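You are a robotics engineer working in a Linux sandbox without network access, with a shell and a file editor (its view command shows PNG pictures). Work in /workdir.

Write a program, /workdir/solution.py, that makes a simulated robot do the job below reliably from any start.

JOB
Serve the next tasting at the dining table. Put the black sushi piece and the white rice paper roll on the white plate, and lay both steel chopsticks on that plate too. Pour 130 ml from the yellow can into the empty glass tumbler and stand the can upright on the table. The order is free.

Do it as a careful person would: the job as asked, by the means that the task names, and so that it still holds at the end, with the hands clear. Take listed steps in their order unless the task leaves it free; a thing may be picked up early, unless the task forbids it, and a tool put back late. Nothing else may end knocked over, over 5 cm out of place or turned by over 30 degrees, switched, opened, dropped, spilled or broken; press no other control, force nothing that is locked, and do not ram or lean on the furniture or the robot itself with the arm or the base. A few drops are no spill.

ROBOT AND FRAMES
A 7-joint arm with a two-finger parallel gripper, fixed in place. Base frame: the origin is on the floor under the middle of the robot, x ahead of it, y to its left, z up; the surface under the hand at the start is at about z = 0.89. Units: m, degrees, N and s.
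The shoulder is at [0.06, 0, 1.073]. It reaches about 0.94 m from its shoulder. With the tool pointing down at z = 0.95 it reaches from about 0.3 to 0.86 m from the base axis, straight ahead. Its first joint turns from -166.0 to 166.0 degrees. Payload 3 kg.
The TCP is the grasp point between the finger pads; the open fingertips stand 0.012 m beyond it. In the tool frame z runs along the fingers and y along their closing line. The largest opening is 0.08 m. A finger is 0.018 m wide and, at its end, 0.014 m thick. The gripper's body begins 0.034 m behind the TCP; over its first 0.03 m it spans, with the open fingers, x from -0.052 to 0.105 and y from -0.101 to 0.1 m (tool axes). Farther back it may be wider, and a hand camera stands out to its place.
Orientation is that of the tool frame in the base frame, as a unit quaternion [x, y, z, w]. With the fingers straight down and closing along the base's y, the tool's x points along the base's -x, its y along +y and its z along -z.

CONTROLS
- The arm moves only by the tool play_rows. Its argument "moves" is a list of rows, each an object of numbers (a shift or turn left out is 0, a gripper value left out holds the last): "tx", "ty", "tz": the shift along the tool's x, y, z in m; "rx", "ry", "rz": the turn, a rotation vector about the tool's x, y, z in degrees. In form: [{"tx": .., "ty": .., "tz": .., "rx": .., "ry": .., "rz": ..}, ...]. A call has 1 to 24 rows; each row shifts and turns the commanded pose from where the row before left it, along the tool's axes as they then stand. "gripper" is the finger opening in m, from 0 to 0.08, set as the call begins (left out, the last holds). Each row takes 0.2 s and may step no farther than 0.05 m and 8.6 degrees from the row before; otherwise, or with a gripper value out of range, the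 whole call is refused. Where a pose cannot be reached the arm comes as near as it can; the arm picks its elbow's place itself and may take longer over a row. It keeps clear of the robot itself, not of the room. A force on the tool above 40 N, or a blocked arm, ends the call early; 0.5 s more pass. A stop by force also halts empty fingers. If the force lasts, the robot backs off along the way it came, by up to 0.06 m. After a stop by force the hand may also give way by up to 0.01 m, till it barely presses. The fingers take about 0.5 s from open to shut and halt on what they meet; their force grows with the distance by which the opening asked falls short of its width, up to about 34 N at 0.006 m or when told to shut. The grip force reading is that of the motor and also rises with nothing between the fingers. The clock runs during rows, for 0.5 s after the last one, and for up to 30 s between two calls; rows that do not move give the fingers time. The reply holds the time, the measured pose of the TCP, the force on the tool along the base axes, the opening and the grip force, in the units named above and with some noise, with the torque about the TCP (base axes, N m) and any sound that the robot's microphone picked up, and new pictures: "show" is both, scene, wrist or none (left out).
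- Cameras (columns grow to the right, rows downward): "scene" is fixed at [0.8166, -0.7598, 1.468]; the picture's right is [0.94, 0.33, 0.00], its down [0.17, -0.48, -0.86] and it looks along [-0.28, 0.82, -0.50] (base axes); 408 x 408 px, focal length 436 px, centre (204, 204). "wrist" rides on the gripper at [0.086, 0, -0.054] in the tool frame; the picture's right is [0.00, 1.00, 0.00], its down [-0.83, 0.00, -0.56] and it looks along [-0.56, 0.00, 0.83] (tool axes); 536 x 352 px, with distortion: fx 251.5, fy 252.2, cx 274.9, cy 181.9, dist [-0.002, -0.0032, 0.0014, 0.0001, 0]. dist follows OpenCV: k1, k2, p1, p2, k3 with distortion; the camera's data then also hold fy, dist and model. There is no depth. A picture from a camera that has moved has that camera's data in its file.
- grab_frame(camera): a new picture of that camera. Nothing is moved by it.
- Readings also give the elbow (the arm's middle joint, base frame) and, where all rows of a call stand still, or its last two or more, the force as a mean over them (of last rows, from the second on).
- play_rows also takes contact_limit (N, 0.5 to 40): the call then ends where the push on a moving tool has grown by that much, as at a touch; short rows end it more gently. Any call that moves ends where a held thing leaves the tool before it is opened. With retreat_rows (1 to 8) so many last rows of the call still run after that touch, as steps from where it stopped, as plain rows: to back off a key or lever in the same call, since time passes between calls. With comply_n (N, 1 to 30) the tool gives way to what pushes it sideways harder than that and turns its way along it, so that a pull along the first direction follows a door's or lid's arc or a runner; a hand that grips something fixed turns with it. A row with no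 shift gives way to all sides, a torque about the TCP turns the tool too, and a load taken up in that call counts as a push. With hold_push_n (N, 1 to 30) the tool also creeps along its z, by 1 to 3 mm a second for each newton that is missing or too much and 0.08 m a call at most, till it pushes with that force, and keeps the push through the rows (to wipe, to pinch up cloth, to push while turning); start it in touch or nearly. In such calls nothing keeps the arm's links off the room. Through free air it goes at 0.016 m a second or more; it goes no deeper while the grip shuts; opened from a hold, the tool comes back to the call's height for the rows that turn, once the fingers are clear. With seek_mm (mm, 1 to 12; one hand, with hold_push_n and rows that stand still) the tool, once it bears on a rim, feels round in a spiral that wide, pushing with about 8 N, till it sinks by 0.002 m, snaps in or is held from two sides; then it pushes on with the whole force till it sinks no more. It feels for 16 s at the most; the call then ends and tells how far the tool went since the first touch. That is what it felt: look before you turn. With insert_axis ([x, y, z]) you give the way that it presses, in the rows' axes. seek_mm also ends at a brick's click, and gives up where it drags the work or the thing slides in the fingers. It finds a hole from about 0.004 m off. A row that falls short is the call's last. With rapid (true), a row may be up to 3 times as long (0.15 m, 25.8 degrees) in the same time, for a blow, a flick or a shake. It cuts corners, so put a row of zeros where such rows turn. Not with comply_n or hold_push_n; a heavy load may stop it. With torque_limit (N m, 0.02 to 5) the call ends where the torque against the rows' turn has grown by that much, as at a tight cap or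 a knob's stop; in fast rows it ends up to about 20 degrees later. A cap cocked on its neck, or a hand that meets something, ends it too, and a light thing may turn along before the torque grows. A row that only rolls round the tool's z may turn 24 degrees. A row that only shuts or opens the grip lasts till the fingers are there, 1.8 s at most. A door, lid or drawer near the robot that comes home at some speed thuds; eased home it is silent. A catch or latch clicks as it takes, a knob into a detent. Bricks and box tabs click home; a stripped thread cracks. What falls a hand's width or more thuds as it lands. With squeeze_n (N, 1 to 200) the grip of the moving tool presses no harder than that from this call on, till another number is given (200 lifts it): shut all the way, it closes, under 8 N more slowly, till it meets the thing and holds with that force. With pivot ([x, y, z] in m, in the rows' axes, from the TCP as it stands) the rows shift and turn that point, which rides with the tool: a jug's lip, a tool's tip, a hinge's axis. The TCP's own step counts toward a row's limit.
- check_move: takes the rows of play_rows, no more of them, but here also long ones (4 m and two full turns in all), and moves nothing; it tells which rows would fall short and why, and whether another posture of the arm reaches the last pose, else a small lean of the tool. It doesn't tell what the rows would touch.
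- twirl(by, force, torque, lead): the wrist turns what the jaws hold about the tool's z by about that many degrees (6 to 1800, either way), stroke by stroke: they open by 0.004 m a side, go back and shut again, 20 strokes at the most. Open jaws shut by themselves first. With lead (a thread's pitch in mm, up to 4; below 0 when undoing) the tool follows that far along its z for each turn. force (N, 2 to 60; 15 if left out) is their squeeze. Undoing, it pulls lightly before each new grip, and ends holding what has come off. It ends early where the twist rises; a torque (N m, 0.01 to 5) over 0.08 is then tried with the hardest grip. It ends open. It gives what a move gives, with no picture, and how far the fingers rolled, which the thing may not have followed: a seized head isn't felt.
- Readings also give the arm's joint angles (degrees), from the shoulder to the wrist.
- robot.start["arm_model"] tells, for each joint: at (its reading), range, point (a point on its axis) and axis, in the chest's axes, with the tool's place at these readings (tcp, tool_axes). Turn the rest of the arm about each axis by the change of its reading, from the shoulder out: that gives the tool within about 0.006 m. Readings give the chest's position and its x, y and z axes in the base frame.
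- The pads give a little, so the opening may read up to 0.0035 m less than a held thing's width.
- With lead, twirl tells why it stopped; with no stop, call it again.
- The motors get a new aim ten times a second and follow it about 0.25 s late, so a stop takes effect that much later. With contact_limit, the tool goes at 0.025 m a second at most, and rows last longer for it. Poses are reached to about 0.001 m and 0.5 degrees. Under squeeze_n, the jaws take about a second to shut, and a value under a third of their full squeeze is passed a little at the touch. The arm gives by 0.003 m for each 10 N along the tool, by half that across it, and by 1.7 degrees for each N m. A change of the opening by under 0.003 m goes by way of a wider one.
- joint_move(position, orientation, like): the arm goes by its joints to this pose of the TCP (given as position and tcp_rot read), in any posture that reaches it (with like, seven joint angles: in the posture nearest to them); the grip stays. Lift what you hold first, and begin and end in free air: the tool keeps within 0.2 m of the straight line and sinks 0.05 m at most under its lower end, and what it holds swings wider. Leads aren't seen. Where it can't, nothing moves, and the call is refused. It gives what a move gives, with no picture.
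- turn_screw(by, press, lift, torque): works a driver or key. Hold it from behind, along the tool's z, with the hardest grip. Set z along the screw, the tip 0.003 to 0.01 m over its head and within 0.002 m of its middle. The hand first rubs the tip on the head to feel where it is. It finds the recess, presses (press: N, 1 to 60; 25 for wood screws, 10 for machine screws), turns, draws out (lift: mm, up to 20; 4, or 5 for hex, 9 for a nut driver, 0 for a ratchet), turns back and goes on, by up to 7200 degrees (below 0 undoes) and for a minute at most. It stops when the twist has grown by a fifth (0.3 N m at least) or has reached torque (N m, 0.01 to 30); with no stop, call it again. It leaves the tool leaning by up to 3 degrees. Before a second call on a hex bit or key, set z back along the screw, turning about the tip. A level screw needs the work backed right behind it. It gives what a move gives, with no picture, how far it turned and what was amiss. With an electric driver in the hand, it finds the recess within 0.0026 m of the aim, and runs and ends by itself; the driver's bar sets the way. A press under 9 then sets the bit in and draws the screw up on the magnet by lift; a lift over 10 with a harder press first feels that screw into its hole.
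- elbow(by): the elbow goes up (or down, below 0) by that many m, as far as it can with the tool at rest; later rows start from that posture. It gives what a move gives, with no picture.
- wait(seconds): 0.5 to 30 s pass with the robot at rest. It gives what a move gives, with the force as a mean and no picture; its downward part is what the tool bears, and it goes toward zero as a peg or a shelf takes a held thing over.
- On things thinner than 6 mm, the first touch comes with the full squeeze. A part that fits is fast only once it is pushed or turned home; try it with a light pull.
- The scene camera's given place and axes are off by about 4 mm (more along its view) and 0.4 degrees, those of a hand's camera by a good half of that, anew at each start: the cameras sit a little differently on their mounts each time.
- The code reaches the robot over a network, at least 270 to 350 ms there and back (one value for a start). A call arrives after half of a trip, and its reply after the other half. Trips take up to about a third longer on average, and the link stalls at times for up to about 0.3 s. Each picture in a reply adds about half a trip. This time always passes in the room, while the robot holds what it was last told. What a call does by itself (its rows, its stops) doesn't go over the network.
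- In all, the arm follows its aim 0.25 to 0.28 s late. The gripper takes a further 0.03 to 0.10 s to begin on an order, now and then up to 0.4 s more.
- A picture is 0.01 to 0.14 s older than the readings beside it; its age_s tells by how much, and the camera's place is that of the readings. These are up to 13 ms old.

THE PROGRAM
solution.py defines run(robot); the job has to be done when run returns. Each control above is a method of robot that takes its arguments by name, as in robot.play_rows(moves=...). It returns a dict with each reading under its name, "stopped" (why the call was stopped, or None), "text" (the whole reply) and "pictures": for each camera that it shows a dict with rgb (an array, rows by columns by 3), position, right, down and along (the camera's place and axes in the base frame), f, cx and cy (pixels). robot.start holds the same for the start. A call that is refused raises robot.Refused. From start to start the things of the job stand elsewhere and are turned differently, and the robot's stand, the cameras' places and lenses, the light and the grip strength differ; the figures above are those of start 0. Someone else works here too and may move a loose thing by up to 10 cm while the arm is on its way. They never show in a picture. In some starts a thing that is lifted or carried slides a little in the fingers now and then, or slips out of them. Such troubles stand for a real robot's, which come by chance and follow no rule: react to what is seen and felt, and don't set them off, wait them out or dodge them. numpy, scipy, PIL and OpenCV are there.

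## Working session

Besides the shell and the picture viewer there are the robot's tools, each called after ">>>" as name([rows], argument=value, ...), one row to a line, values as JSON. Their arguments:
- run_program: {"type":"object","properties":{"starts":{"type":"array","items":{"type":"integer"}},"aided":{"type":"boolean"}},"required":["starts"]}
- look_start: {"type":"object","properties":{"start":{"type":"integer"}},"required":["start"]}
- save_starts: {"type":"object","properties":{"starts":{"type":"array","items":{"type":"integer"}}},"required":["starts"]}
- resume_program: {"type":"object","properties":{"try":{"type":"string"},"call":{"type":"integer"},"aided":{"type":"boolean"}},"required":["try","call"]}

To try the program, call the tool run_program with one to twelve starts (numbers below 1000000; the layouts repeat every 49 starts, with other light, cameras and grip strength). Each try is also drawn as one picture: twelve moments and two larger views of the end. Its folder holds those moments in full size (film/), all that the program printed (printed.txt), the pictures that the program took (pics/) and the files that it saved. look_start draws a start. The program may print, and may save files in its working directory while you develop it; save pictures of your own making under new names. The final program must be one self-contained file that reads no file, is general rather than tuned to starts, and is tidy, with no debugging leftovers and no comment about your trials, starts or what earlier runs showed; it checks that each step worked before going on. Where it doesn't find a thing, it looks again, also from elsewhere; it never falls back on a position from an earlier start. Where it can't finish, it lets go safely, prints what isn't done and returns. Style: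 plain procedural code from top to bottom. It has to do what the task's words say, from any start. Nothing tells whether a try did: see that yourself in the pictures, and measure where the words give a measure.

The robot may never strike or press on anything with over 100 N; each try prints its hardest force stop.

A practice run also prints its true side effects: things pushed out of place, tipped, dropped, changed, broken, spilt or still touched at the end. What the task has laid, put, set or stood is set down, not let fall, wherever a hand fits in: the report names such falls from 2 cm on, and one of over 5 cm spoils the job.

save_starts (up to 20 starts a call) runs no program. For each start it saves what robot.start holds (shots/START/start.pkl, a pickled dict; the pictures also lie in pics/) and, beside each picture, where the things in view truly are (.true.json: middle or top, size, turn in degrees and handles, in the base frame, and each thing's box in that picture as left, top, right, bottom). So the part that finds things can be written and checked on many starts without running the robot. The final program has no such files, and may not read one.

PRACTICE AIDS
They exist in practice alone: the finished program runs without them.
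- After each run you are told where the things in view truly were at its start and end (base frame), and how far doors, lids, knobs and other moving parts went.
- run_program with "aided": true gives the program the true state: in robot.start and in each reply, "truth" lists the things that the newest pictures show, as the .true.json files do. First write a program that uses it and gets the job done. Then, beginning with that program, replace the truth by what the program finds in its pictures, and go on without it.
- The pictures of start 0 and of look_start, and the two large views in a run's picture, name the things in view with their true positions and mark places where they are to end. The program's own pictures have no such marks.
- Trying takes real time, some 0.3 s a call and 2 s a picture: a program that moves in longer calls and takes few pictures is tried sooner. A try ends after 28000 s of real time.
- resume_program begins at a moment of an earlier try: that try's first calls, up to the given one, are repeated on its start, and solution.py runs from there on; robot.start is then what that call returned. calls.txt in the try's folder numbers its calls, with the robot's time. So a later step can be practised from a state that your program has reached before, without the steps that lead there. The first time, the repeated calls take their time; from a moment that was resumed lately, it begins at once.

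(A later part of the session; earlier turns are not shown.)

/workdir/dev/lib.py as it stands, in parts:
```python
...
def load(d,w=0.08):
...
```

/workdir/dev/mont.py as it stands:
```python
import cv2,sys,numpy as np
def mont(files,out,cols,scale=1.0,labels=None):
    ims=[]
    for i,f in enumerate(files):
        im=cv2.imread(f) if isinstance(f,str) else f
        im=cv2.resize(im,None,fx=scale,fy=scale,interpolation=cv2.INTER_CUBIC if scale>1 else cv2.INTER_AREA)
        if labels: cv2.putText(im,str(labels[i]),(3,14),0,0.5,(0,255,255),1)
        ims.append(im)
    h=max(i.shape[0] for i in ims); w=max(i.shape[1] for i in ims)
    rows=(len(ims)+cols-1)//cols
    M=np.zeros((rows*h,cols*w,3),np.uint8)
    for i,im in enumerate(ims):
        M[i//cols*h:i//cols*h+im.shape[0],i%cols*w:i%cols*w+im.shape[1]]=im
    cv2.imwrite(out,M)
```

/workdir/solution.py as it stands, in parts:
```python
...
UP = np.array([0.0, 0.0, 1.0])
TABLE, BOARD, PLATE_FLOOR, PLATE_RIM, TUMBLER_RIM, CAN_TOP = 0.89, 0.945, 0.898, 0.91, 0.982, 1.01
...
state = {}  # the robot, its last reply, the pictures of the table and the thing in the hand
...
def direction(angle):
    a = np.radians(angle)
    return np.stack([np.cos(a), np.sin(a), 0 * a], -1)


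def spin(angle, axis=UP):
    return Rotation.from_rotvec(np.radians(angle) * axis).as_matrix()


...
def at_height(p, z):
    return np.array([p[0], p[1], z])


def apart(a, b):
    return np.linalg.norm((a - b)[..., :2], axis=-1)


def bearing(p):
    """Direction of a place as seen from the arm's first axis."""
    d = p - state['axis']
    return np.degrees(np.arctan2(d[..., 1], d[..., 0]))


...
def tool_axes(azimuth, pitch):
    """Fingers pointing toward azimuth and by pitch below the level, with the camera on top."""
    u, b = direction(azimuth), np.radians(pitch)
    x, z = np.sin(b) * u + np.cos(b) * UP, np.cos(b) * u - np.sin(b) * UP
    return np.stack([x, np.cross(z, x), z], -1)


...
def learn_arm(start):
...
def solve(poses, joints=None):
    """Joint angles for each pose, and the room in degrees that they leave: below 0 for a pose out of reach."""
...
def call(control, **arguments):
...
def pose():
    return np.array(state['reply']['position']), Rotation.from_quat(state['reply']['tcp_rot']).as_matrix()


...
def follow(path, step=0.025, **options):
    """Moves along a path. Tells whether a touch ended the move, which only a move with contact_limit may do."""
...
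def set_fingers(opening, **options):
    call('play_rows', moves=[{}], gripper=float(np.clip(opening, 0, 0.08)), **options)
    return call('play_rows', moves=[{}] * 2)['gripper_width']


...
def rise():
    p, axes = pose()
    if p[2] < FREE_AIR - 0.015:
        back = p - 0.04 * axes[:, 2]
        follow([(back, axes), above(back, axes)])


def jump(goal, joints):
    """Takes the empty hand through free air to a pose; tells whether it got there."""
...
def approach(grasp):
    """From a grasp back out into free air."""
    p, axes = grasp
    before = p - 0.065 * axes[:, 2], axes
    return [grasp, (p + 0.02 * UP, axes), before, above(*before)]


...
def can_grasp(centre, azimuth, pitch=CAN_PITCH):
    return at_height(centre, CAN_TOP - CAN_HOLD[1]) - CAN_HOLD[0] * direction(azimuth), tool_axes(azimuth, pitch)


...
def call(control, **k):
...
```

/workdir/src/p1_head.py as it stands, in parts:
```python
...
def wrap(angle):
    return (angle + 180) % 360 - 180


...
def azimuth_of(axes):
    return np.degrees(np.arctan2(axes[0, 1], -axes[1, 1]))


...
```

```bash
cd /workdir; awk '$1>560' runs/019_start27/log.txt | grep -v "see_can\|see_plate\|see_chop\|see_sushi\|see_roll" | cut -c1-175 | head -130
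```

```text
 561.7    see_tumbler [2v n51] tumbler [0.3727 0.4669] yaw 0 sc 0.70
 561.7 locate tumbler -> tumbler [0.3727 0.4669] yaw 0 sc 0.70 [0.4659 0.4851 1.1162] 0.0797 
 561.7 possible_pours -> <172> [0.4659 0.4851 1.1162] 0.0797 
 571.0 locate can -> can [0.5391 0.5017] yaw 0 sc 0.36 open 45 [0.4599 0.5791 1.1108] 0.0797 
 571.0 can_grasps 76 ([0.536, 0.5, 0.988], 45, 165, -0.5)
 577.8 is_unmoved can [0.5391 0.5017] yaw 0 sc 0.36 open 45 -> True [0.4979 0.4766 1.0345] 0.0797 
 590.1 pick can [0.5391 0.5017] yaw 0 sc 0.36 open 45 <76> -> None [0.5356 0.4998 1.0049] 0.0649 22.1
 609.5 carry <46> <46> -> 0 [0.285  0.527  1.0075] 0.0649 
 609.5    slide n56 0 [0. 0. 0.] [-23.   0.  30.] true tilt 0 0.0649
 609.5    see_tumbler [1v n57] tumbler [0.3718 0.4669] yaw 0 sc 0.71
 609.5 check_tumbler -> True [0.285  0.527  1.0075] 0.0649 
 706.5 weigh (90,) -2.413 0.0 tilt 0.0
 711.0 tilt_dry {'offset': 15, 'toward': np.float64(-33.80812527986892), 'foot': 0.02, 'cost': np.float64( 48 -> None [0.3237 0.4994 1.037 ] 0.0649 
 711.0    slide n58 -2 [0. 0. 0.] [-23.   1.  29.] true tilt 48 0.0649
 711.0    see_tumbler [1v n59] tumbler [0.3722 0.4668] yaw 0 sc 0.60
 711.0 check_tumbler -> True [0.3237 0.4994 1.037 ] 0.0649 
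 720.5    slide n60 2 [-1.  0. -1.] [-23.  -0.  31.] true tilt 59 0.0649
 732.8 weigh (8,) -2.24 17.7 tilt 63.0
 735.2    slide n61 24 [-10.   1.  -6.] [-9. -1. 39.] true tilt 39 0.0644
 740.9    slide n62 34 [ 1. -3. -2.] [ 8. -1. 41.] true tilt 17 0.0638
 806.1 weigh (60,) -2.395 1.9 tilt 48.0
 808.0    slide n63 34 [ 3. -3. -4.] [ 9. -2. 41.] true tilt 25 0.0636
 808.0 pour_portion {'offset': 15, 'toward': np.float64(-33.80812527986892), 'foot': 0.02, 'cost': np.float64( -> None [0.3202 0.5024 1.0511] 0.0636 
 815.7 tilt_dry {'offset': 15, 'toward': np.float64(-33.80812527986892), 'foot': 0.02, 'cost': np.float64( 0 -> None [0.2724 0.537  1.0095] 0.0636 
 815.7    slide n64 34 [ 3.  3. -4.] [ 8. -2. 42.] true tilt 23 0.0636
 824.4 carry <244> -> 0 [0.2629 0.5526 1.0081] 0.0629 
 824.4    slide n65 32 [ 3. -3. -1.] [ 5. -1. 42.] true tilt 19 0.0629
 832.9 carry <245> -> 0 [0.2597 0.5504 1.0132] 0.0629 
 832.9    slide n66 32 [ 3. -3. -1.] [ 4. -0. 42.] true tilt 21 0.0629
 841.8 lower_to_touch 0.991131594454355 0.026 1.5 -> None [0.2585 0.5489 0.9947] 0.0629 
 850.3 stand_can <172> -> None [0.2492 0.5599 1.1001] 0.08 
 855.4    see_tumbler [2v n68] tumbler [0.3751 0.4648] yaw 0 sc 0.68
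 855.4 locate tumbler -> tumbler [0.3751 0.4648] yaw 0 sc 0.68 [0.3007 0.4038 1.116 ] 0.08 
 855.4 possible_pours -> <172> [0.3007 0.4038 1.116 ] 0.08 
 870.3 locate can -> can [0.2883 0.509 ] yaw 0 sc 0.44 open 330 [0.3737 0.4381 1.1101] 0.08 
 870.3 can_grasps 101 ([0.286, 0.512, 0.988], 45, 67, -0.23)
 877.3 is_unmoved can [0.2883 0.509 ] yaw 0 sc 0.44 open 330 -> True [0.2521 0.5443 1.0323] 0.08 
 889.9 pick can [0.2883 0.509 ] yaw 0 sc 0.44 open 330 <101> -> None [0.2874 0.5131 1.0085] 0.0642 22.7
 893.7 carry <47> <47> -> 0 [0.2859 0.5254 1.0096] 0.0641 
 893.7    slide n75 0 [0. 0. 0.] [-26.   1.  32.] true tilt 0 0.0641
 893.7    see_tumbler [1v n76] tumbler [0.3747 0.4651] yaw 0 sc 0.70
 893.7 check_tumbler -> True [0.2859 0.5254 1.0096] 0.0641 
 958.8 weigh (60,) -2.375 3.9 tilt 0.0
 963.1 tilt_dry {'offset': 15, 'toward': np.float64(-34.13452873120488), 'foot': 0.02, 'cost': np.float64( 48 -> None [0.3295 0.4965 1.0406] 0.0637 
 963.1    slide n77 14 [-6.  0. -3.] [-18.  -1.  39.] true tilt 31 0.0637
 963.1    see_tumbler [1v n78] tumbler [0.3748 0.465 ] yaw 0 sc 0.65
 963.1 check_tumbler -> True [0.3295 0.4965 1.0406] 0.0637 
 969.4    slide n79 14 [-6.  0. -3.] [-18.  -0.  38.] true tilt 45 0.0633
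 969.4 pour_portion {'offset': 15, 'toward': np.float64(-34.13452873120488), 'foot': 0.02, 'cost': np.float64( -> None [0.334  0.4946 1.0371] 0.0633 
 977.5 tilt_dry {'offset': 15, 'toward': np.float64(-34.13452873120488), 'foot': 0.02, 'cost': np.float64( 0 -> None [0.2869 0.5245 1.0116] 0.0633 
 977.5    slide n80 16 [-6.  0. -3.] [-18.  -1.  39.] true tilt 3 0.0633
 988.0 carry <237> -> 0 [0.2802 0.5473 1.013 ] 0.0633 
 988.0    slide n81 16 [-6.  0. -3.] [-18.  -0.  39.] true tilt 1 0.0633
 998.1 lower_to_touch 0.9929834697121714 0.026 1.5 -> None [0.2803 0.5478 0.9935] 0.0633 
1006.7 stand_can <172> -> None [0.2576 0.574  1.1   ] 0.0801 
1011.7    see_tumbler [2v n83] tumbler [0.3752 0.4647] yaw 0 sc 0.67
1011.7 locate tumbler -> tumbler [0.3752 0.4647] yaw 0 sc 0.67 [0.303  0.4029 1.1158] 0.0801 
1011.7 possible_pours -> <172> [0.303  0.4029 1.1158] 0.0801 
1020.0 locate can -> can [0.283  0.5457] yaw 0 sc 0.43 open 336 [0.1922 0.6117 1.1103] 0.0801 
1020.0 can_grasps 89 ([0.28, 0.548, 0.988], 45, 75, -0.24)
1025.2 is_unmoved can [0.283  0.5457] yaw 0 sc 0.43 open 336 -> True [0.2434 0.5781 1.0334] 0.0801 
1037.4 pick can [0.283  0.5457] yaw 0 sc 0.43 open 336 <89> -> None [0.2786 0.5458 1.0059] 0.0647 21.0
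1041.8 carry <46> <46> -> 0 [0.2874 0.5246 1.0097] 0.0647 
1041.8    slide n88 0 [0. 0. 0.] [-26.  -0.  31.] true tilt 0 0.0647
1041.8    see_tumbler [1v n89] tumbler [0.3748 0.4651] yaw 0 sc 0.69
1041.8 check_tumbler -> True [0.2874 0.5246 1.0097] 0.0647 
1107.8 weigh (60,) -2.395 1.9 tilt 0.0
1112.1 tilt_dry {'offset': 15, 'toward': np.float64(-34.14574745563124), 'foot': 0.02, 'cost': np.float64( 48 -> None [0.3296 0.4984 1.037 ] 0.0647 
1112.1    slide n90 0 [0. 0. 0.] [-25.  -0.  31.] true tilt 48 0.0647
1112.1    see_tumbler [1v n91] tumbler [0.3749 0.4649] yaw 0 sc 0.63
1112.1 check_tumbler -> True [0.3296 0.4984 1.037 ] 0.0647 
1123.4    slide n92 26 [ 4.  0. -3.] [-1. -1. 42.] true tilt 20 0.0633
1135.6 weigh (8,) -2.38 3.4 tilt 63.2
1138.0    slide n93 28 [ 4.  1. -3.] [-1. -1. 42.] true tilt 23 0.0633
1150.0 weigh (8,) -2.42 -0.7 tilt 67.2
1152.6    slide n94 26 [ 4.  1. -3.] [-1. -1. 42.] true tilt 27 0.0633
1165.2 weigh (8,) -2.38 3.4 tilt 71.2
1167.7    slide n95 26 [ 4.  1. -3.] [-1. -2. 42.] true tilt 31 0.0633
1180.1 weigh (8,) -2.38 3.4 tilt 75.2
1182.8    slide n96 28 [ 4.  1. -3.] [-1. -1. 42.] true tilt 34 0.0633
1195.0 weigh (8,) -2.33 8.5 tilt 79.2
1197.5    slide n97 28 [ 4.  1. -3.] [-1. -2. 43.] true tilt 39 0.0633
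1209.8 weigh (8,) -2.42 -0.7 tilt 83.2
1212.3    slide n98 28 [ 4.  1. -3.] [-1. -1. 43.] true tilt 42 0.0633
1224.4 weigh (8,) -2.34 7.5 tilt 87.2
1226.8    slide n99 30 [-3. -1.  5.] [-1. -1. 42.] true tilt 46 0.0633
1238.3 weigh (8,) -2.44 -2.7 tilt 91.2
1240.8    slide n100 18 [ 2. -0. -4.] [-0. -1. 42.] true tilt 49 0.0635
1252.2 weigh (8,) -2.45 -3.7 tilt 95.2
1256.4    slide n101 28 [ 4. -0. -3.] [ 0. -1. 43.] true tilt 9 0.0635
1256.4 pour_portion {'offset': 15, 'toward': np.float64(-34.14574745563124), 'foot': 0.02, 'cost': np.float64( -> None [0.3314 0.4971 1.0369] 0.0635 
1263.8 tilt_dry {'offset': 15, 'toward': np.float64(-34.14574745563124), 'foot': 0.02, 'cost': np.float64( 0 -> None [0.2787 0.5335 1.0095] 0.0635 
1263.8    slide n102 30 [-1.  0.  4.] [ 0. -1. 42.] true tilt 20 0.0635
1272.2 carry <241> -> 0 [0.2627 0.5452 1.018 ] 0.0635 
1272.2    slide n103 30 [0. 0. 2.] [-0. -1. 42.] true tilt 18 0.0635
1283.3 lower_to_touch 0.9979608454598158 0.026 1.5 -> None [0.2628 0.5477 0.9955] 0.0635 
1291.8 stand_can <172> -> None [0.2507 0.56   1.1003] 0.0802 
1296.9    see_tumbler [2v n105] tumbler [0.3902 0.4561] yaw 0 sc 0.70
1296.9 locate tumbler -> tumbler [0.3902 0.4561] yaw 0 sc 0.70 [0.3031 0.4031 1.1154] 0.0802 
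1296.9 possible_pours -> <175> [0.3031 0.4031 1.1154] 0.0802 
1304.1 locate can -> can [0.2853 0.5265] yaw 0 sc 0.44 open 336 [0.184  0.6028 1.1106] 0.0802 
1304.1 can_grasps 94 ([0.282, 0.529, 0.988], 45, 75, -0.32)
1308.9 is_unmoved can [0.2853 0.5265] yaw 0 sc 0.44 open 336 -> True [0.2468 0.5573 1.0346] 0.0802 
1321.2 pick can [0.2853 0.5265] yaw 0 sc 0.44 open 336 <94> -> None [0.28   0.5301 1.0048] 0.0647 22.5
1325.6 carry <46> <46> -> 0 [0.3015 0.5214 1.0082] 0.0646 
1325.6    slide n110 0 [0. 0. 0.] [-23.   0.  31.] true tilt 0 0.0646
1325.6    see_tumbler [1v n111] tumbler [0.3897 0.4564] yaw 0 sc 0.66
1325.6 check_tumbler -> True [0.3015 0.5214 1.0082] 0.0646 
1391.1 weigh (60,) -2.38 3.4 tilt 0.0
1395.5 tilt_dry {'offset': 15, 'toward': np.float64(-35.898079329134525), 'foot': 0.02, 'cost': np.float64 48 -> None [0.3453 0.4925 1.0396] 0.0646 
1395.5    slide n112 0 [0. 0. 0.] [-22.   0.  31.] true tilt 48 0.0646
1395.5    see_tumbler [1v n113] tumbler [0.3898 0.4564] yaw 0 sc 0.62
1395.5 check_tumbler -> True [0.3453 0.4925 1.0396] 0.0646 
1405.8    slide n114 4 [-1.  0. -1.] [-20.  -1.  34.] true tilt 59 0.0646
1418.6 weigh (8,) -2.41 0.3 tilt 63.4
1421.0    slide n115 34 [-18.   1.  -8.] [-1. -1. 43.] true tilt 27 0.0635
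1426.5    slide n116 34 [-18.   1.  -8.] [-1. -1. 43.] true tilt 39 0.0634
1491.6 weigh (60,) -2.41 0.3 tilt 48.0
1492.8    slide n117 26 [ 3.  0. -3.] [-0. -0. 43.] true tilt 39 0.0634
1492.8 pour_portion {'offset': 15, 'toward': np.float64(-35.898079329134525), 'foot': 0.02, 'cost': np.float64 -> None [0.3494 0.4859 1.0338] 0.0634 
1501.4 tilt_dry {'offset': 15, 'toward': np.float64(-35.898079329134525), 'foot': 0.02, 'cost': np.float64 0 -> None [0.2946 0.5312 1.0098] 0.0634 
1501.4    slide n118 30 [-9.  6. 14.] [-0. -1. 43.] true tilt 17 0.0634
1513.3 carry <241> -> 0 [0.31   0.5728 1.0283] 0.0634 
1513.3    slide n119 28 [-1. -1.  8.] [-0. -1. 43.] true tilt 14 0.0634
1522.4 carry <241> -> 0 [0.3008 0.5738 1.0239] 0.0634 
1522.4    slide n120 28 [-2. -1. 10.] [ 0. -1. 43.] true tilt 15 0.0634
1535.0 lower_to_touch 1.0016829966722582 0.026 1.5 -> None [0.3    0.5748 0.9957] 0.0634 
1543.4 stand_can <175> -> None [0.2865 0.5902 1.1003] 0.0801 
1543.4 TROUBLE in serve_drink the can could not be held for pouring [0.2865 0.5902 1.1003] 0.0801
1551.1    see_tumbler [2v n122] tumbler [0.3988 0.4514] yaw 0 sc 0.71
```

```bash
cd /workdir; awk '$1>1550' runs/019_start27/log.txt | grep "pick\|slide\|TROUBLE\|STOP\|_grasps\|carry" | cut -c1-135 | awk '{print}' | head -150 | sed 's/  */ /g'
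```

```text
1559.3 can_grasps 85 ([0.322, 0.555, 0.988], 45, 75, -0.26)
1576.8 pick can [0.3249 0.5519] yaw 0 sc 0.43 open 336 <85> -> None [0.3216 0.5526 1.005 ] 0.0648 22.3
1581.8 carry <47> <47> -> 0 [0.3108 0.5179 1.0088] 0.0648 
1581.8 slide n127 0 [0. 0. 0.] [-24. -0. 29.] true tilt 0 0.0648
1652.1 slide n129 20 [-9. 0. -4.] [-14. -1. 38.] true tilt 27 0.0631
1659.2 slide n131 20 [-9. 0. -4.] [-15. -0. 37.] true tilt 46 0.0631
1667.3 slide n132 22 [-9. 0. -4.] [-15. -0. 38.] true tilt 2 0.0631
1680.0 carry <246> -> 0 [0.3128 0.5626 1.0105] 0.0631 
1680.0 slide n133 22 [-9. 0. -4.] [-15. -1. 38.] true tilt 1 0.0631
1712.1 can_grasps 83 ([0.31, 0.565, 0.988], 45, 75, -0.16)
1729.6 pick can [0.3133 0.5625] yaw 0 sc 0.44 open 333 <83> -> None [0.31 0.5657 1.0069] 0.0647 21.5
1735.4 carry <46> <46> -> 0 [0.3131 0.5157 1.0079] 0.0647 
1735.4 slide n140 0 [0. 0. 0.] [-24. -0. 30.] true tilt 1 0.0647
1805.6 slide n142 0 [0. 0. 0.] [-23. -0. 30.] true tilt 47 0.0647
1816.8 slide n144 10 [-1. 0. -3.] [-21. -0. 33.] true tilt 55 0.0647
1831.6 slide n145 24 [-10. -0. -4.] [-9. -0. 39.] true tilt 41 0.0647
1836.8 slide n146 28 [ 5. 0. -3.] [ 2. -1. 42.] true tilt 28 0.0646
1903.5 slide n147 32 [2. 0. 1.] [ 5. -0. 42.] true tilt 27 0.0646
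1911.0 slide n148 32 [2. 1. 1.] [ 5. -0. 42.] true tilt 18 0.0645
1921.7 carry <241> -> 0 [0.3043 0.5745 1.013 ] 0.0645 
1921.7 slide n149 32 [2. 1. 1.] [ 6. -0. 42.] true tilt 18 0.0645
1953.2 can_grasps 85 ([0.322, 0.55, 0.988], 45, 67, -0.35)
1970.6 pick can [0.3249 0.5474] yaw 0 sc 0.43 open 327 <85> -> None [0.3214 0.5503 1.0081] 0.0645 21.8
1975.2 carry <46> <46> -> 0 [0.3171 0.517 1.0093] 0.0645 
1975.2 slide n156 0 [0. 0. 0.] [-25. -0. 31.] true tilt 0 0.0645
2044.8 slide n158 32 [-14. 0. -5.] [-7. -2. 42.] true tilt 15 0.0636
2051.7 slide n160 34 [-15. 0. -5.] [-7. -1. 42.] true tilt 44 0.0636
2058.6 slide n161 34 [-15. 0. -5.] [-6. -1. 42.] true tilt 2 0.0636
2068.3 carry <241> -> 0 [0.3138 0.5607 1.0133] 0.0636 
2068.3 slide n162 34 [-15. 0. -5.] [-7. -1. 42.] true tilt 2 0.0636
2099.4 can_grasps 83 ([0.313, 0.563, 0.988], 45, 75, -0.35)
2116.5 pick can [0.3156 0.5608] yaw 0 sc 0.44 open 336 <83> -> None [0.3123 0.5645 1.0048] 0.0646 22.6
2121.9 carry <46> <46> -> 0 [0.3152 0.5161 1.0083] 0.0646 
2121.9 slide n169 0 [0. 0. 0.] [-23. 0. 31.] true tilt 0 0.0646
2192.0 slide n171 18 [-9. -0. -2.] [-14. -1. 39.] true tilt 28 0.0636
2198.0 slide n173 18 [-8. 0. -4.] [-14. -1. 40.] true tilt 45 0.0636
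2205.7 slide n174 20 [-8. 0. -4.] [-14. -1. 39.] true tilt 3 0.0636
2217.4 carry <246> -> 0 [0.3119 0.5621 1.0099] 0.0636 
2217.4 slide n175 20 [-8. 0. -4.] [-14. -1. 39.] true tilt 1 0.0636
2235.7 TROUBLE in serve_drink the can could not be held for pouring [0.2927 0.5859 1.0984] 0.0801
2250.6 can_grasps 85 ([0.311, 0.562, 0.988], 45, 75, -0.18)
2268.2 pick can [0.3141 0.5599] yaw 0 sc 0.43 open 333 <85> -> None [0.3117 0.5625 1.005 ] 0.0646 21.6
2273.7 carry <46> <46> -> 0 [0.3173 0.5155 1.0065] 0.0646 
2273.7 slide n182 0 [0. 0. 0.] [-23. 0. 29.] true tilt 0 0.0646
2343.6 slide n184 0 [0. 0. 0.] [-22. 0. 29.] true tilt 46 0.0646
2354.3 slide n186 24 [-9. 1. -6.] [-10. -1. 37.] true tilt 37 0.0645
2359.1 slide n187 28 [ 3. 2. -3.] [ 3. -1. 40.] true tilt 25 0.0635
2425.5 slide n188 30 [ 4. 2. -3.] [ 3. -1. 41.] true tilt 28 0.0635
2433.4 slide n189 30 [-1. 0. 4.] [ 3. -1. 41.] true tilt 18 0.0635
2445.2 carry <241> -> 0 [0.3028 0.5735 1.0166] 0.0635 
2445.2 slide n190 30 [-1. 0. 4.] [ 3. -1. 41.] true tilt 18 0.0635
2475.2 can_grasps 85 ([0.328, 0.551, 0.988], 45, 75, -0.2)
2492.5 pick can [0.3308 0.5482] yaw 0 sc 0.43 open 336 <85> -> None [0.329 0.5534 1.0064] 0.0643 22.1
2497.4 carry <46> <46> -> 0 [0.3179 0.5124 1.0076] 0.0643 
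2497.4 slide n197 0 [0. 0. 0.] [-24. 1. 29.] true tilt 1 0.0643
2566.9 slide n199 24 [-11. 1. -4.] [-11. -1. 39.] true tilt 23 0.0631
2573.5 slide n201 26 [-10. 1. -6.] [-11. -0. 39.] true tilt 45 0.0634
2580.6 slide n202 26 [-12. 0. -4.] [-11. -1. 39.] true tilt 1 0.0634
2591.8 carry <244> -> 0 [0.3124 0.5612 1.0125] 0.0634 
2591.8 slide n203 26 [-12. 0. -4.] [-10. -1. 39.] true tilt 2 0.0634
2623.0 can_grasps 85 ([0.312, 0.563, 0.988], 45, 75, -0.18)
2640.5 pick can [0.3148 0.56 ] yaw 0 sc 0.43 open 333 <85> -> None [0.314 0.5614 1.0058] 0.065 21.4
2645.9 carry <46> <46> -> 0 [0.3183 0.5139 1.0078] 0.065 
2645.9 slide n210 0 [0. 0. 0.] [-25. -0. 28.] true tilt 0 0.065
2715.2 slide n212 -2 [0. 0. 0.] [-25. 0. 29.] true tilt 47 0.065
2724.6 slide n214 14 [-5. -0. -3.] [-17. 1. 35.] true tilt 46 0.065
2728.6 slide n215 34 [-20. 0. -4.] [-1. -0. 40.] true tilt 19 0.065
2796.0 slide n216 34 [ 1. 1. -2.] [10. -1. 41.] true tilt 22 0.0631
2804.2 slide n217 28 [11. 0. 24.] [10. -1. 41.] true tilt 27 0.0632
2816.5 carry <243> -> 0 [0.292 0.5829 1.0323] 0.0632 
2816.5 slide n218 34 [ 2. 1. -4.] [ 9. -0. 41.] true tilt 34 0.0632
2826.1 carry <237> -> 0 [0.3032 0.5712 1.012 ] 0.0632 
2826.1 slide n219 34 [ 2. 1. -4.] [ 9. -1. 41.] true tilt 27 0.0632
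2865.1 can_grasps 86 ([0.337, 0.539, 0.988], 45, 75, -0.35)
2884.7 pick can [0.3397 0.536 ] yaw 0 sc 0.45 open 333 <86> -> None [0.3364 0.5398 1.0054] 0.0637 22.4
2889.9 carry <46> <46> -> 0 [0.3204 0.5139 1.0138] 0.0637 
2889.9 slide n228 0 [0. 0. 0.] [-21. 0. 31.] true tilt 0 0.0637
2959.8 slide n230 14 [-4. 1. -5.] [-14. 0. 36.] true tilt 33 0.063
2966.0 slide n232 14 [-5. 0. -3.] [-14. 0. 37.] true tilt 46 0.0635
2974.1 slide n233 16 [-5. 0. -5.] [-14. 0. 36.] true tilt 2 0.0635
2985.9 carry <243> -> 0 [0.3091 0.5648 1.0068] 0.0635 
2985.9 slide n234 16 [-6. -0. -3.] [-14. -0. 37.] true tilt 1 0.0635
3004.4 TROUBLE in serve_drink the can could not be held for pouring [0.2865 0.594 1.0993] 0.0802
3022.4 can_grasps 83 ([0.311, 0.565, 0.988], 45, 67, -0.23)
3041.8 pick can [0.314 0.5623] yaw 0 sc 0.44 open 330 <83> -> None [0.3128 0.567 1.006 ] 0.0643 21.9
3047.3 carry <46> <46> -> 0 [0.3193 0.5149 1.0147] 0.0643 
3047.3 slide n241 0 [0. 0. 0.] [-23. 0. 30.] true tilt 0 0.0643
3117.5 slide n243 20 [-9. -0. -4.] [-14. -1. 38.] true tilt 26 0.0634
3123.9 slide n245 26 [-12. 0. -4.] [-11. -0. 40.] true tilt 41 0.0633
3131.8 slide n246 26 [-12. 0. -4.] [-10. 0. 40.] true tilt 1 0.0633
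3142.0 carry <243> -> 0 [0.3119 0.5607 1.0109] 0.0633 
3142.0 slide n247 26 [-12. 0. -4.] [-10. 0. 40.] true tilt 2 0.0633
3173.8 can_grasps 85 ([0.312, 0.561, 0.988], 45, 75, -0.35)
3190.9 pick can [0.3155 0.5587] yaw 0 sc 0.44 open 336 <85> -> None [0.3112 0.5623 1.0057] 0.0643 21.7
3196.5 carry <46> <46> -> 0 [0.3189 0.5155 1.0138] 0.0643 
3196.5 slide n254 0 [0. 0. 0.] [-22. -0. 32.] true tilt 0 0.0643
3266.8 slide n256 32 [-14. -0. -5.] [-5. -1. 41.] true tilt 16 0.0636
3273.6 slide n258 34 [-15. -0. -7.] [-1. -0. 42.] true tilt 41 0.0628
3280.8 slide n259 30 [ 2. 1. -4.] [ 2. 0. 48.] true tilt 11 0.0634
3292.2 carry <241> -> 0 [0.3016 0.5749 1.0092] 0.0629 
3292.2 slide n260 30 [ 2. 1. -4.] [ 2. 0. 47.] true tilt 15 0.0629
3322.2 can_grasps 85 ([0.318, 0.552, 0.988], 45, 75, -0.27)
3339.5 pick can [0.3214 0.5491] yaw 0 sc 0.43 open 336 <85> -> None [0.32 0.5528 1.0047] 0.0645 22.1
3344.6 carry <46> <46> -> 0 [0.3195 0.5122 1.0138] 0.0645 
3344.6 slide n267 0 [0. 0. 0.] [-23. 0. 29.] true tilt 1 0.0645
3414.2 STOP play_rows stopped in row 15: the held thing left the tool; the commanded pose is now the measured one
3416.1 TROUBLE in follow the can slipped out of the fingers [0.3532 0.4888 1.0312] 0.0
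3444.0 can_grasps 93 ([0.323, 0.524, 0.988], 45, 67, -0.25)
3463.4 pick can [0.3254 0.5212] yaw 0 sc 0.44 open 324 <93> -> None [0.3251 0.5235 1.0073] 0.0644 22.5
3467.4 carry <46> <46> -> 0 [0.322 0.5133 1.0147] 0.0644 
3467.4 slide n277 0 [0. 0. 0.] [-25. -0. 30.] true tilt 0 0.0644
3537.5 slide n279 2 [-0. 0. -0.] [-24. -0. 32.] true tilt 43 0.0632
3549.2 slide n281 8 [-1. 1. -1.] [-23. -0. 33.] true tilt 60 0.0632
3563.9 slide n282 2 [-0. 0. -0.] [-23. -0. 33.] true tilt 64 0.0632
3578.7 slide n283 8 [-1. 1. -1.] [-24. 0. 33.] true tilt 68 0.0632
3593.1 slide n284 2 [-0. 0. -0.] [-23. 0. 33.] true tilt 72 0.0632
3607.5 slide n285 4 [-2. 1. 1.] [-23. 0. 32.] true tilt 76 0.0632
3622.2 slide n286 8 [-1. 1. -1.] [-23. -1. 33.] true tilt 80 0.0629
3636.8 slide n287 6 [-1. 1. -1.] [-23. -1. 33.] true tilt 84 0.0629
3742.8 slide n288 8 [-1. 1. -1.] [-23. -0. 33.] true tilt 84 0.0629
3848.5 slide n289 8 [-1. 1. -1.] [-24. 0. 33.] true tilt 84 0.0629
3956.9 slide n290 8 [-1. 1. -1.] [-22. 0. 33.] true tilt 45 0.0629
3964.6 slide n291 10 [-4. -0. -0.] [-21. -0. 35.] true tilt 1 0.0629
3975.1 carry <237> -> 0 [0.3127 0.5643 1.0093] 0.0629 
3975.1 slide n292 10 [-4. -0. -0.] [-21. -0. 36.] true tilt 1 0.0629
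```

```bash
cd /workdir; for d in runs/016_* runs/018_* runs/019_*; do echo $d $(grep "pick can" $d/log.txt | awk '{print $(NF-1)"/"$NF}' | head -4) " | " $(grep "slide n" $d/log.txt | tail -n 60 | sed 's/.*\] \[\(.*\)\] true tilt \([0-9]*\).*/\2:\1/' | awk -F: '$1>78' | tail -1); done; grep -n "squeeze\|dent" dev/*.py dev/*.md dev/*.txt 2>/dev/null | cut -c1-160 | head -20; ls dev
```

```text
runs/016_start14 0.0637/24.8 0.0632/24.5 0.0644/20.7  |  84:-22. -0. 31.
runs/016_start19 0.0644/25.9  |  85:-22. -0. 31.
runs/016_start29 0.0642/23.1  |  85:-21. -1. 33.
runs/016_start5 0.0647/25.7 0.0642/26.3  |  84:-20. -0. 35.
runs/016_start7 0.0646/23.3  |  84:-25. 1. 29.
runs/016_start9 0.0646/24.3 0.0648/24.2 0.0649/24.8 0.0639/22.3  |  84:-14. -0. 38.
runs/018_start13 0.0642/23.3  |  85:-21. 0. 33.
runs/018_start14 0.0639/24.1 0.0637/24.7  |  84:-18. -0. 35.
runs/018_start16 0.0634/22.0 0.0649/23.6  |  84:-21. 0. 32.
runs/018_start21 0.0643/24.4 0.0643/24.0  |  84:-15. 0. 39.
runs/018_start22 0.0637/24.7  |  84:-23. 0. 29.
runs/018_start32 0.0639/22.0  |  84:-21. 0. 33.
runs/019_start23 0.0645/22.9  |  84:-20. -1. 35.
runs/019_start24 0.0646/21.2  |  85:-24. -1. 28.
runs/019_start25 0.0647/23.0 0.0648/23.8  |  84:-23. 0. 32.
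runs/019_start27 0.0649/22.1 0.0642/22.7 0.0647/21.0 0.0647/22.5  |  84:-24. 0. 33.
runs/019_start28 0.0649/24.2  |  84:-24. -0. 31.
runs/019_start30 0.0647/21.2 0.0646/21.5  |  84:-22. -0. 34.
runs/019_start31 0.0641/23.8 0.0645/24.2 0.0638/24.5  |  84:-23. -0. 31.
runs/019_start33 0.0636/20.7  |  85:-21. -0. 35.
dev/exp_close.py:20:        if m == 'A': w = set_fingers(0, squeeze_n=12)
dev/exp_close.py:21:        if m == 'B': set_fingers(0.008, squeeze_n=200); w = set_fingers(0.001)
dev/exp_close.py:22:        if m == 'C': w = set_fingers(0, squeeze_n=6)
dev/exp_close.py:23:        if m == 'D': set_fingers(0.008, squeeze_n=200); w = set_fingers(0, squeeze_n=12)
dev/exp_close.py:28:        set_fingers(0.02, squeeze_n=200)
dev/exp_stick.py:11:    for shift, pitch, lift, squeeze in trials:
dev/exp_stick.py:20:        set_fingers(0.03, squeeze_n=squeeze)
dev/exp_stick.py:26:        w = set_fingers(0, squeeze_n=squeeze)
dev/exp_stick.py:41:        print(shift, pitch, squeeze, w, out)
base.py
build.sh
collect.py
ed.py
ends.py
exp_close.py
exp_stick.py
kin.py
lib.py
m1.png
m2.png
m3.png
mont.py
mot.py
o1.txt
o2.txt
pics.py
shim.py
showlog.py
src_v13
stats.py
t1.py
t_a.py
t_b.py
t_cal.py
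t_close.py
t_false.py
t_hold.py
t_lid.py
t_map.py
t_mv.py
t_plan.py
t_route.py
t_slide.py
t_spoon.py
t_st.py
t_su.py
t_sv.py
t_y.py
tab.py
```

```bash
cd /workdir; cat dev/lib.py | head -40; cat > dev/t_facet.py <<'EOF'
exec(open('/workdir/dev/lib.py').read())
import glob,pickle
out=[]
for d in sorted(glob.glob('/workdir/runs/01[3689]_start*')):
    try: L=pickle.load(open(d+'/dev.pkl','rb'))['log']
    except Exception as e: continue
    prev=None
    for i,e in enumerate(L):
        t=[t for t in e['truth'] or [] if t['name']=='sparkling water can']
        if t and 0.055<e['width']<0.07 and e['held'] is not None:
            t=t[0]; p,ax=e['pose']
            first = L[i-1]['width']>0.07
            if t['tilt']<3:
                c=(np.array(t['centre'])-p)@ax
                out.append((int(d.split('start')[1]),first,wrap(t['yaw']-azimuth_of(ax)) if 'yaw' in t else wrap(t['turn']-azimuth_of(ax)),e['width'],c[0],c[2]))
out=np.array(out); np.save('/tmp/facet.npy',out); print(len(out))
f=out[out[:,1]==1]
for r in f[np.argsort(f[:,2])]: print('%3d %6.1f %.4f  %.1f %.1f'%(r[0],r[2],r[3],(r[4]+r[5])*707,(r[5]-r[4])*707), end=' | ')
EOF
python - <<'EOF'
import pickle
L=pickle.load(open('/workdir/runs/019_start27/dev.pkl','rb'))['log']
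print([t for t in L[56]['truth'] if 'can' in t['name']])
EOF
```

```text
import pickle,glob,sys,time,os
sys.path.insert(0,'/workdir/dev')
for f in sorted(glob.glob('/workdir/src/p[0-9]*.py')): exec(compile(open(f).read(),f,'exec'))
from mont import mont
np.set_printoptions(precision=4,suppress=True,linewidth=200)
START=pickle.load(open('/workdir/shots/0/start.pkl','rb')); learn_arm(START); state.update(blocked=[],held=None,reply=START)
NAMES={'steel chopstick':'chopstick','side plate':'plate','sushi piece':'sushi','rice paper roll':'roll','sparkling water can':'can','tumbler':'tumbler','bamboo serving board':'board'}
def load(d,w=0.08):
    state['mount']=np.zeros(6)
    L=pickle.load(open(d+'/log.pkl','rb')); V=[];T={}
    for tag,pic,(p,R),tr in L:
        if 'dist' not in pic: continue
        V.append((NAMES.get(tag,tag),make_view(pic,[p+f@R.T for f in finger_points(w)])))
        for t in tr or []:
            if t['name'] in NAMES:
                l=T.setdefault(NAMES[t['name']],[]); c=np.array(t['centre'])
                if all(np.linalg.norm(c-o['at'])>0.01 for o in l): l.append(dict(t,at=c))
    sv=[v for t,v in V if t=='survey']
    state['tint']=table_tint(sv or [v for t,v in V])
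    return sv,V,T
def dirs(*pat): return [d for p in pat for d in sorted(glob.glob(f'/workdir/runs/{p}*'))]
def u8(view,grid): return np.nan_to_num(cv2.remap(view['rgb'],project(view,grid),None,cv2.INTER_CUBIC,borderValue=(0,0,0))).clip(0,255).astype(np.uint8)[::-1,:,::-1].copy()
def g8(a,lo=0,hi=1): return cv2.cvtColor((np.clip((np.nan_to_num(a)-lo)/(hi-lo),0,1)*255).astype(np.uint8)[::-1],cv2.COLOR_GRAY2BGR)
def calib(sv,V,T):
    state['mount']=fit_mount(sv+[v for t,v in V if t=='plate'],see_plate(sv,T['plate'][0]['at'],0.03))
MID=np.array([.45,0.05,0])
def prep(d):
    known.clear(); sv,V,T=load(d); calib(sv,V,T)
    known['board']=see_board(sv,MID,0.7); known['table']=see_table(sv,known['board']['at'],0.35); known['plate']=see_plate(sv,T['plate'][0]['at'],.03)
    return sv,V,T
def err(r,T,n):
    o=min(T[n],key=lambda o:np.linalg.norm((r['at']-o['at'])[:2])); return np.linalg.norm((r['at']-o['at'])[:2])*1000,o
def draw(v,r,col=(0,255,0),name=None):
    g=level_grid(r['at'],OUTLINE[r['name']][0]+.025,(OUTLINE[r['name']][0]+.025)/65,r['at'][2]); im=u8(v,g)
    d=distance_to(dict(r,name=name or r['name']),g)[::-1]; im[abs(d)<(g[0,1,0]-g[0,0,0])*.5]=col
    return im
def dload(d):
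    D=pickle.load(open(f'/workdir/runs/{d}/dev.pkl' if '/' not in d else d+'/dev.pkl','rb'))
    state.update({k:D[k] for k in D if k!='log' and D[k] is not None}); return D['log']
def dview(L,n):
[{'name': 'sparkling water can', 'centre': [0.288, 0.523, 0.97], 'size': [0.066, 0.064, 0.12], 'yaw': 145.0, 'tilt': 0, 'foot_top_z': [0.91, 1.031]}]
```

```bash
cd /workdir; python dev/t_facet.py; python - <<'EOF'
import numpy as np
o=np.load('/tmp/facet.npy'); f=o[o[:,1]==1]
print()
for n in (8,10,12,14,16,18,20,24):
    A=np.c_[np.ones(len(f)),np.cos(np.radians(n*f[:,2])),np.sin(np.radians(n*f[:,2]))]
    c,*_=np.linalg.lstsq(A,f[:,3]*1000,rcond=None); print(n,c.round(2),(f[:,3]*1000-A@c).std().round(3))
EOF
```

```text
244
 27 -166.3 0.0649  4.5 37.3 |  27 -165.7 0.0650  2.1 38.5 |  27 -165.6 0.0647  4.3 38.4 |  27 -165.2 0.0647  3.5 39.7 |  27 -164.7 0.0646  3.2 36.4 |  27 -163.5 0.0646  5.3 38.3 |  27 -162.8 0.0647  5.5 38.3 |  27 -162.6 0.0645  4.4 37.1 |  27 -162.4 0.0645  4.9 39.7 |  27 -161.4 0.0648  3.9 38.0 |  27 -160.9 0.0643  6.7 37.7 |  27 -160.8 0.0643  4.9 37.5 |  27 -160.0 0.0643  4.8 38.3 |  27 -159.7 0.0644  2.8 38.9 |  27 -158.3 0.0637  7.3 37.5 |  27 -158.2 0.0642  4.2 41.2 |   1 -152.5 0.0635  3.9 36.1 |   8 -141.3 0.0649  2.8 37.1 |  25 -140.5 0.0648  5.4 39.5 |   5 -139.2 0.0649  4.4 38.2 |   5 -139.2 0.0647  4.0 36.8 |  19 -138.3 0.0646  3.2 36.9 |  19 -138.3 0.0644  4.1 37.4 |  16 -137.9 0.0649  4.9 37.3 |   3 -137.8 0.0647  6.2 37.2 |   5 -137.6 0.0643  3.2 38.8 |  24 -137.4 0.0646  2.6 37.1 |  14 -137.0 0.0646  5.2 38.4 |   5 -136.6 0.0642  6.2 37.9 |  30 -135.9 0.0646  6.1 37.6 |  23 -135.7 0.0645  3.2 37.8 |  29 -133.3 0.0642  4.0 37.7 |  33 -131.0 0.0636  4.4 38.2 |   4 -128.7 0.0635  2.2 37.0 |  30  -35.3 0.0647  3.6 35.7 |  14  -29.9 0.0637  3.9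 37.8 |  14  -29.9 0.0641  4.5 38.0 |  14  -29.5 0.0639  2.5 37.8 |  16  -27.3 0.0634  3.5 37.5 |   4   21.6 0.0638  4.0 38.6 |   8   44.3 0.0645  3.0 37.3 |  22  125.7 0.0637  3.7 36.8 |  13  132.8 0.0642  3.9 37.8 |  32  133.0 0.0640  3.6 38.3 |   8  133.4 0.0642  4.2 38.7 |  31  133.5 0.0641  3.7 37.5 |  32  134.3 0.0639  2.7 38.0 |  31  135.5 0.0645  3.8 38.2 |  21  136.2 0.0643  3.4 38.4 |  25  137.0 0.0647  2.8 38.2 |   7  137.3 0.0646  2.3 38.8 |  21  137.7 0.0643  4.0 38.2 |   6  138.0 0.0645  4.9 37.5 |  28  138.6 0.0649  4.8 39.4 |   9  140.5 0.0648  5.6 37.3 |   9  141.4 0.0649  3.0 37.1 |   9  141.9 0.0646  5.7 37.1 |   9  142.0 0.0651  3.2 36.3 |   9  148.8 0.0639  5.2 38.2 |  31  153.3 0.0638  2.9 37.4 |  14  168.6 0.0644  4.3 38.1 |  14  177.8 0.0637  4.6 38.0 |  14  178.8 0.0632  4.5 37.7 | 
8 [64.28  0.15  0.17] 0.43
10 [6.435e+01 9.000e-02 4.000e-02] 0.439
12 [ 6.417e+01 -4.000e-01  1.000e-02] 0.361
14 [ 6.423e+01 -6.200e-01 -2.000e-02] 0.191
16 [ 6.439e+01 -1.200e-01 -1.000e-02] 0.438
18 [ 6.426e+01  3.200e-01 -5.000e-02] 0.388
20 [ 6.436e+01  9.000e-02 -6.000e-02] 0.436
24 [64.37 -0.07 -0.07] 0.44
```

```bash
cd /workdir; cat dev/exp_close.py | head -16; cat > dev/exp_can.py <<'EOF'


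def truth_can():
    r = call('grab_frame', camera='wrist')
    t = [t for t in r['truth'] if t['name'] == 'sparkling water can']
    if not t:
        r = call('grab_frame', camera='scene')
        t = [t for t in r['truth'] if t['name'] == 'sparkling water can']
    return t[0]


def say(*a):
    print(*a, file=open('log.txt', 'a'))


def run(robot):
    state.update(robot=robot, reply=robot.start, held=None, mount=np.zeros(6), blocked=[], doubted=[], laid=set())
    learn_arm(robot.start)
    can = [t for t in robot.start['truth'] if t['name'] == 'sparkling water can'][0]
    home = np.array(can['centre'])
    az0, last = PLAN[min(PLAN, key=lambda k: apart(np.array(k), home[:2]))]
    az0 += bearing(home)
    g = can_grasp(home, az0); over = approach(g)[3]
    jump(over, solve([over])[0][0])
    follow([approach(g)[2]])
    for short, depth, pitch, corner, offset in TRIALS:
        can = truth_can()
        if can['tilt'] > 3: say('fell'); return
        c = np.array(can['centre'])
        rels = (180 / 14 if corner else 0) + np.arange(14) * 360 / 14
        az = can['yaw'] - rels; az = az[np.argmin(abs(wrap(az - az0)))]
        p, axes = at_height(c, CAN_TOP - depth / 1000) - short / 1000 * direction(az), tool_axes(az, pitch)
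        follow([(p - 0.06 * axes[:, 2], axes)], 0.015)
        follow([(p + 0 * UP, axes)], 0.01)
        f0 = state['reply']['ft_force']
        w = set_fingers(0, squeeze_n=24)
        ff = state['reply']['finger_force']
        q = at_height(home, p[2] + 0.03)
        follow([(at_height(p, q[2]), axes), (q, axes)], 0.008)
        t = truth_can(); c0 = (np.array(t['centre']) - pose()[0]) @ pose()[1] * 1000
        hinge = direction(az + offset + 90)
        follow([(q, spin(a, hinge) @ axes) for a in np.arange(3, 61, 3)])
        out = []
        for sq in (24, 20, 17, 14, 12, 10, 8):
            call('play_rows', moves=[{}] * 12, gripper=0.0, squeeze_n=sq)
            t = truth_can(); c1 = (np.array(t['centre']) - pose()[0]) @ pose()[1] * 1000
            sw = np.degrees(np.arctan2(c1[0], c1[2]) - np.arctan2(c0[0], c0[2]))
            out.append(f"{sq}({state['reply']['finger_force']:.0f}):{sw:.0f}")
            if sw > 9: break
        call('play_rows', moves=[{}] * 5, gripper=0.0, squeeze_n=24)
        say(short, depth, pitch, 'corner' if corner else 'flat', offset, f'w{w:.4f} F{ff}', np.round(f0, 1), c0.round(), *out)
        follow([(q, spin(a, hinge) @ axes) for a in np.arange(55, -1, -5)])
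        t = truth_can()
        follow([(q, spin(t['tilt'], axes[:, 1] * np.sign(axes[:, 1] @ direction(az + 90))) @ axes)])
        t = truth_can()
        pp, aa = pose()
        follow([(pp - UP * (t['foot_top_z'][0] - TABLE - 0.0005), aa)], 0.004)
        set_fingers(0.08)
        follow([(pose()[0] - 0.06 * aa[:, 2], aa)], 0.01)
    can = truth_can()
    g = can_grasp(np.array(can['centre']), az0)
    follow([approach(g)[2], g], 0.01)
    set_fingers(0, squeeze_n=last)
    follow([(g[0] + 0.02 * UP, g[1])] + [(g[0] + 0.02 * UP, spin(a, direction(az0 + 90)) @ g[1]) for a in (20, 40, 20, 0)] + [g], 0.005)
    print('last', last, [call('wait', seconds=1)['finger_force'] for _ in range(4)])
    set_fingers(0.08)
    rise()


PLAN = {(0.539, 0.502): (0, 30), (0.725, 0.161): (25, 29), (0.441, 0.564): (25, 28)}
TRIALS = [(4, 22, 45, 1, 0), (4, 22, 45, 0, 0), (0, 18, 45, 1, 0), (0, 18, 45, 0, 0), (2, 20, 45, 1, 0), (7, 25, 45, 1, 0), (7, 25, 45, 0, 0), (-3, 15, 45, 1, 0),
          (4, 22, 45, 1, 30), (4, 22, 45, 1, -45), (2, 22, 45, 1, 0), (0, 22, 55, 1, 0), (2, 24, 55, 1, 0), (2, 20, 35, 1, 0), (4, 24, 35, 1, 0), (2, 20, 45, 0, 0), (4, 22, 45, 1, 0), (0, 20, 45, 1, 0)]
EOF
cat src/p[0-9]*.py dev/exp_can.py > solution.py; python -m py_compile solution.py
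```

```text
np.set_printoptions(precision=4, suppress=True, linewidth=200)
def run(robot):
    state.update(robot=robot, reply=robot.start, held=None, mount=np.zeros(6), blocked=[], doubted=[], laid=set())
    learn_arm(robot.start)
    rng = np.random.default_rng(int(robot.start['joint angles'][0] * 10) % 1000)
    def sticks(cam='wrist'):
        return [t for t in call('grab_frame', camera=cam)['truth'] if 'chopstick' in t['name']]
    S = min(sticks('scene'), key=lambda t: reach(np.array(t['centre'])))
    home = np.array(S['centre']); res = {}
    c, yaw = home, S['yaw']
    az = min((yaw, yaw + 180), key=lambda a: abs(heading(c, tool_axes(a, 90)) - 42))
    jump((at_height(c, 1.1), tool_axes(az, 90)), solve([(at_height(c, 1.1), tool_axes(az, 90))])[0][0])
    for n in range(100):
        m = 'ABCD'[n % 4]
        axes = tool_axes(az + rng.uniform(-2, 2), 90)
```

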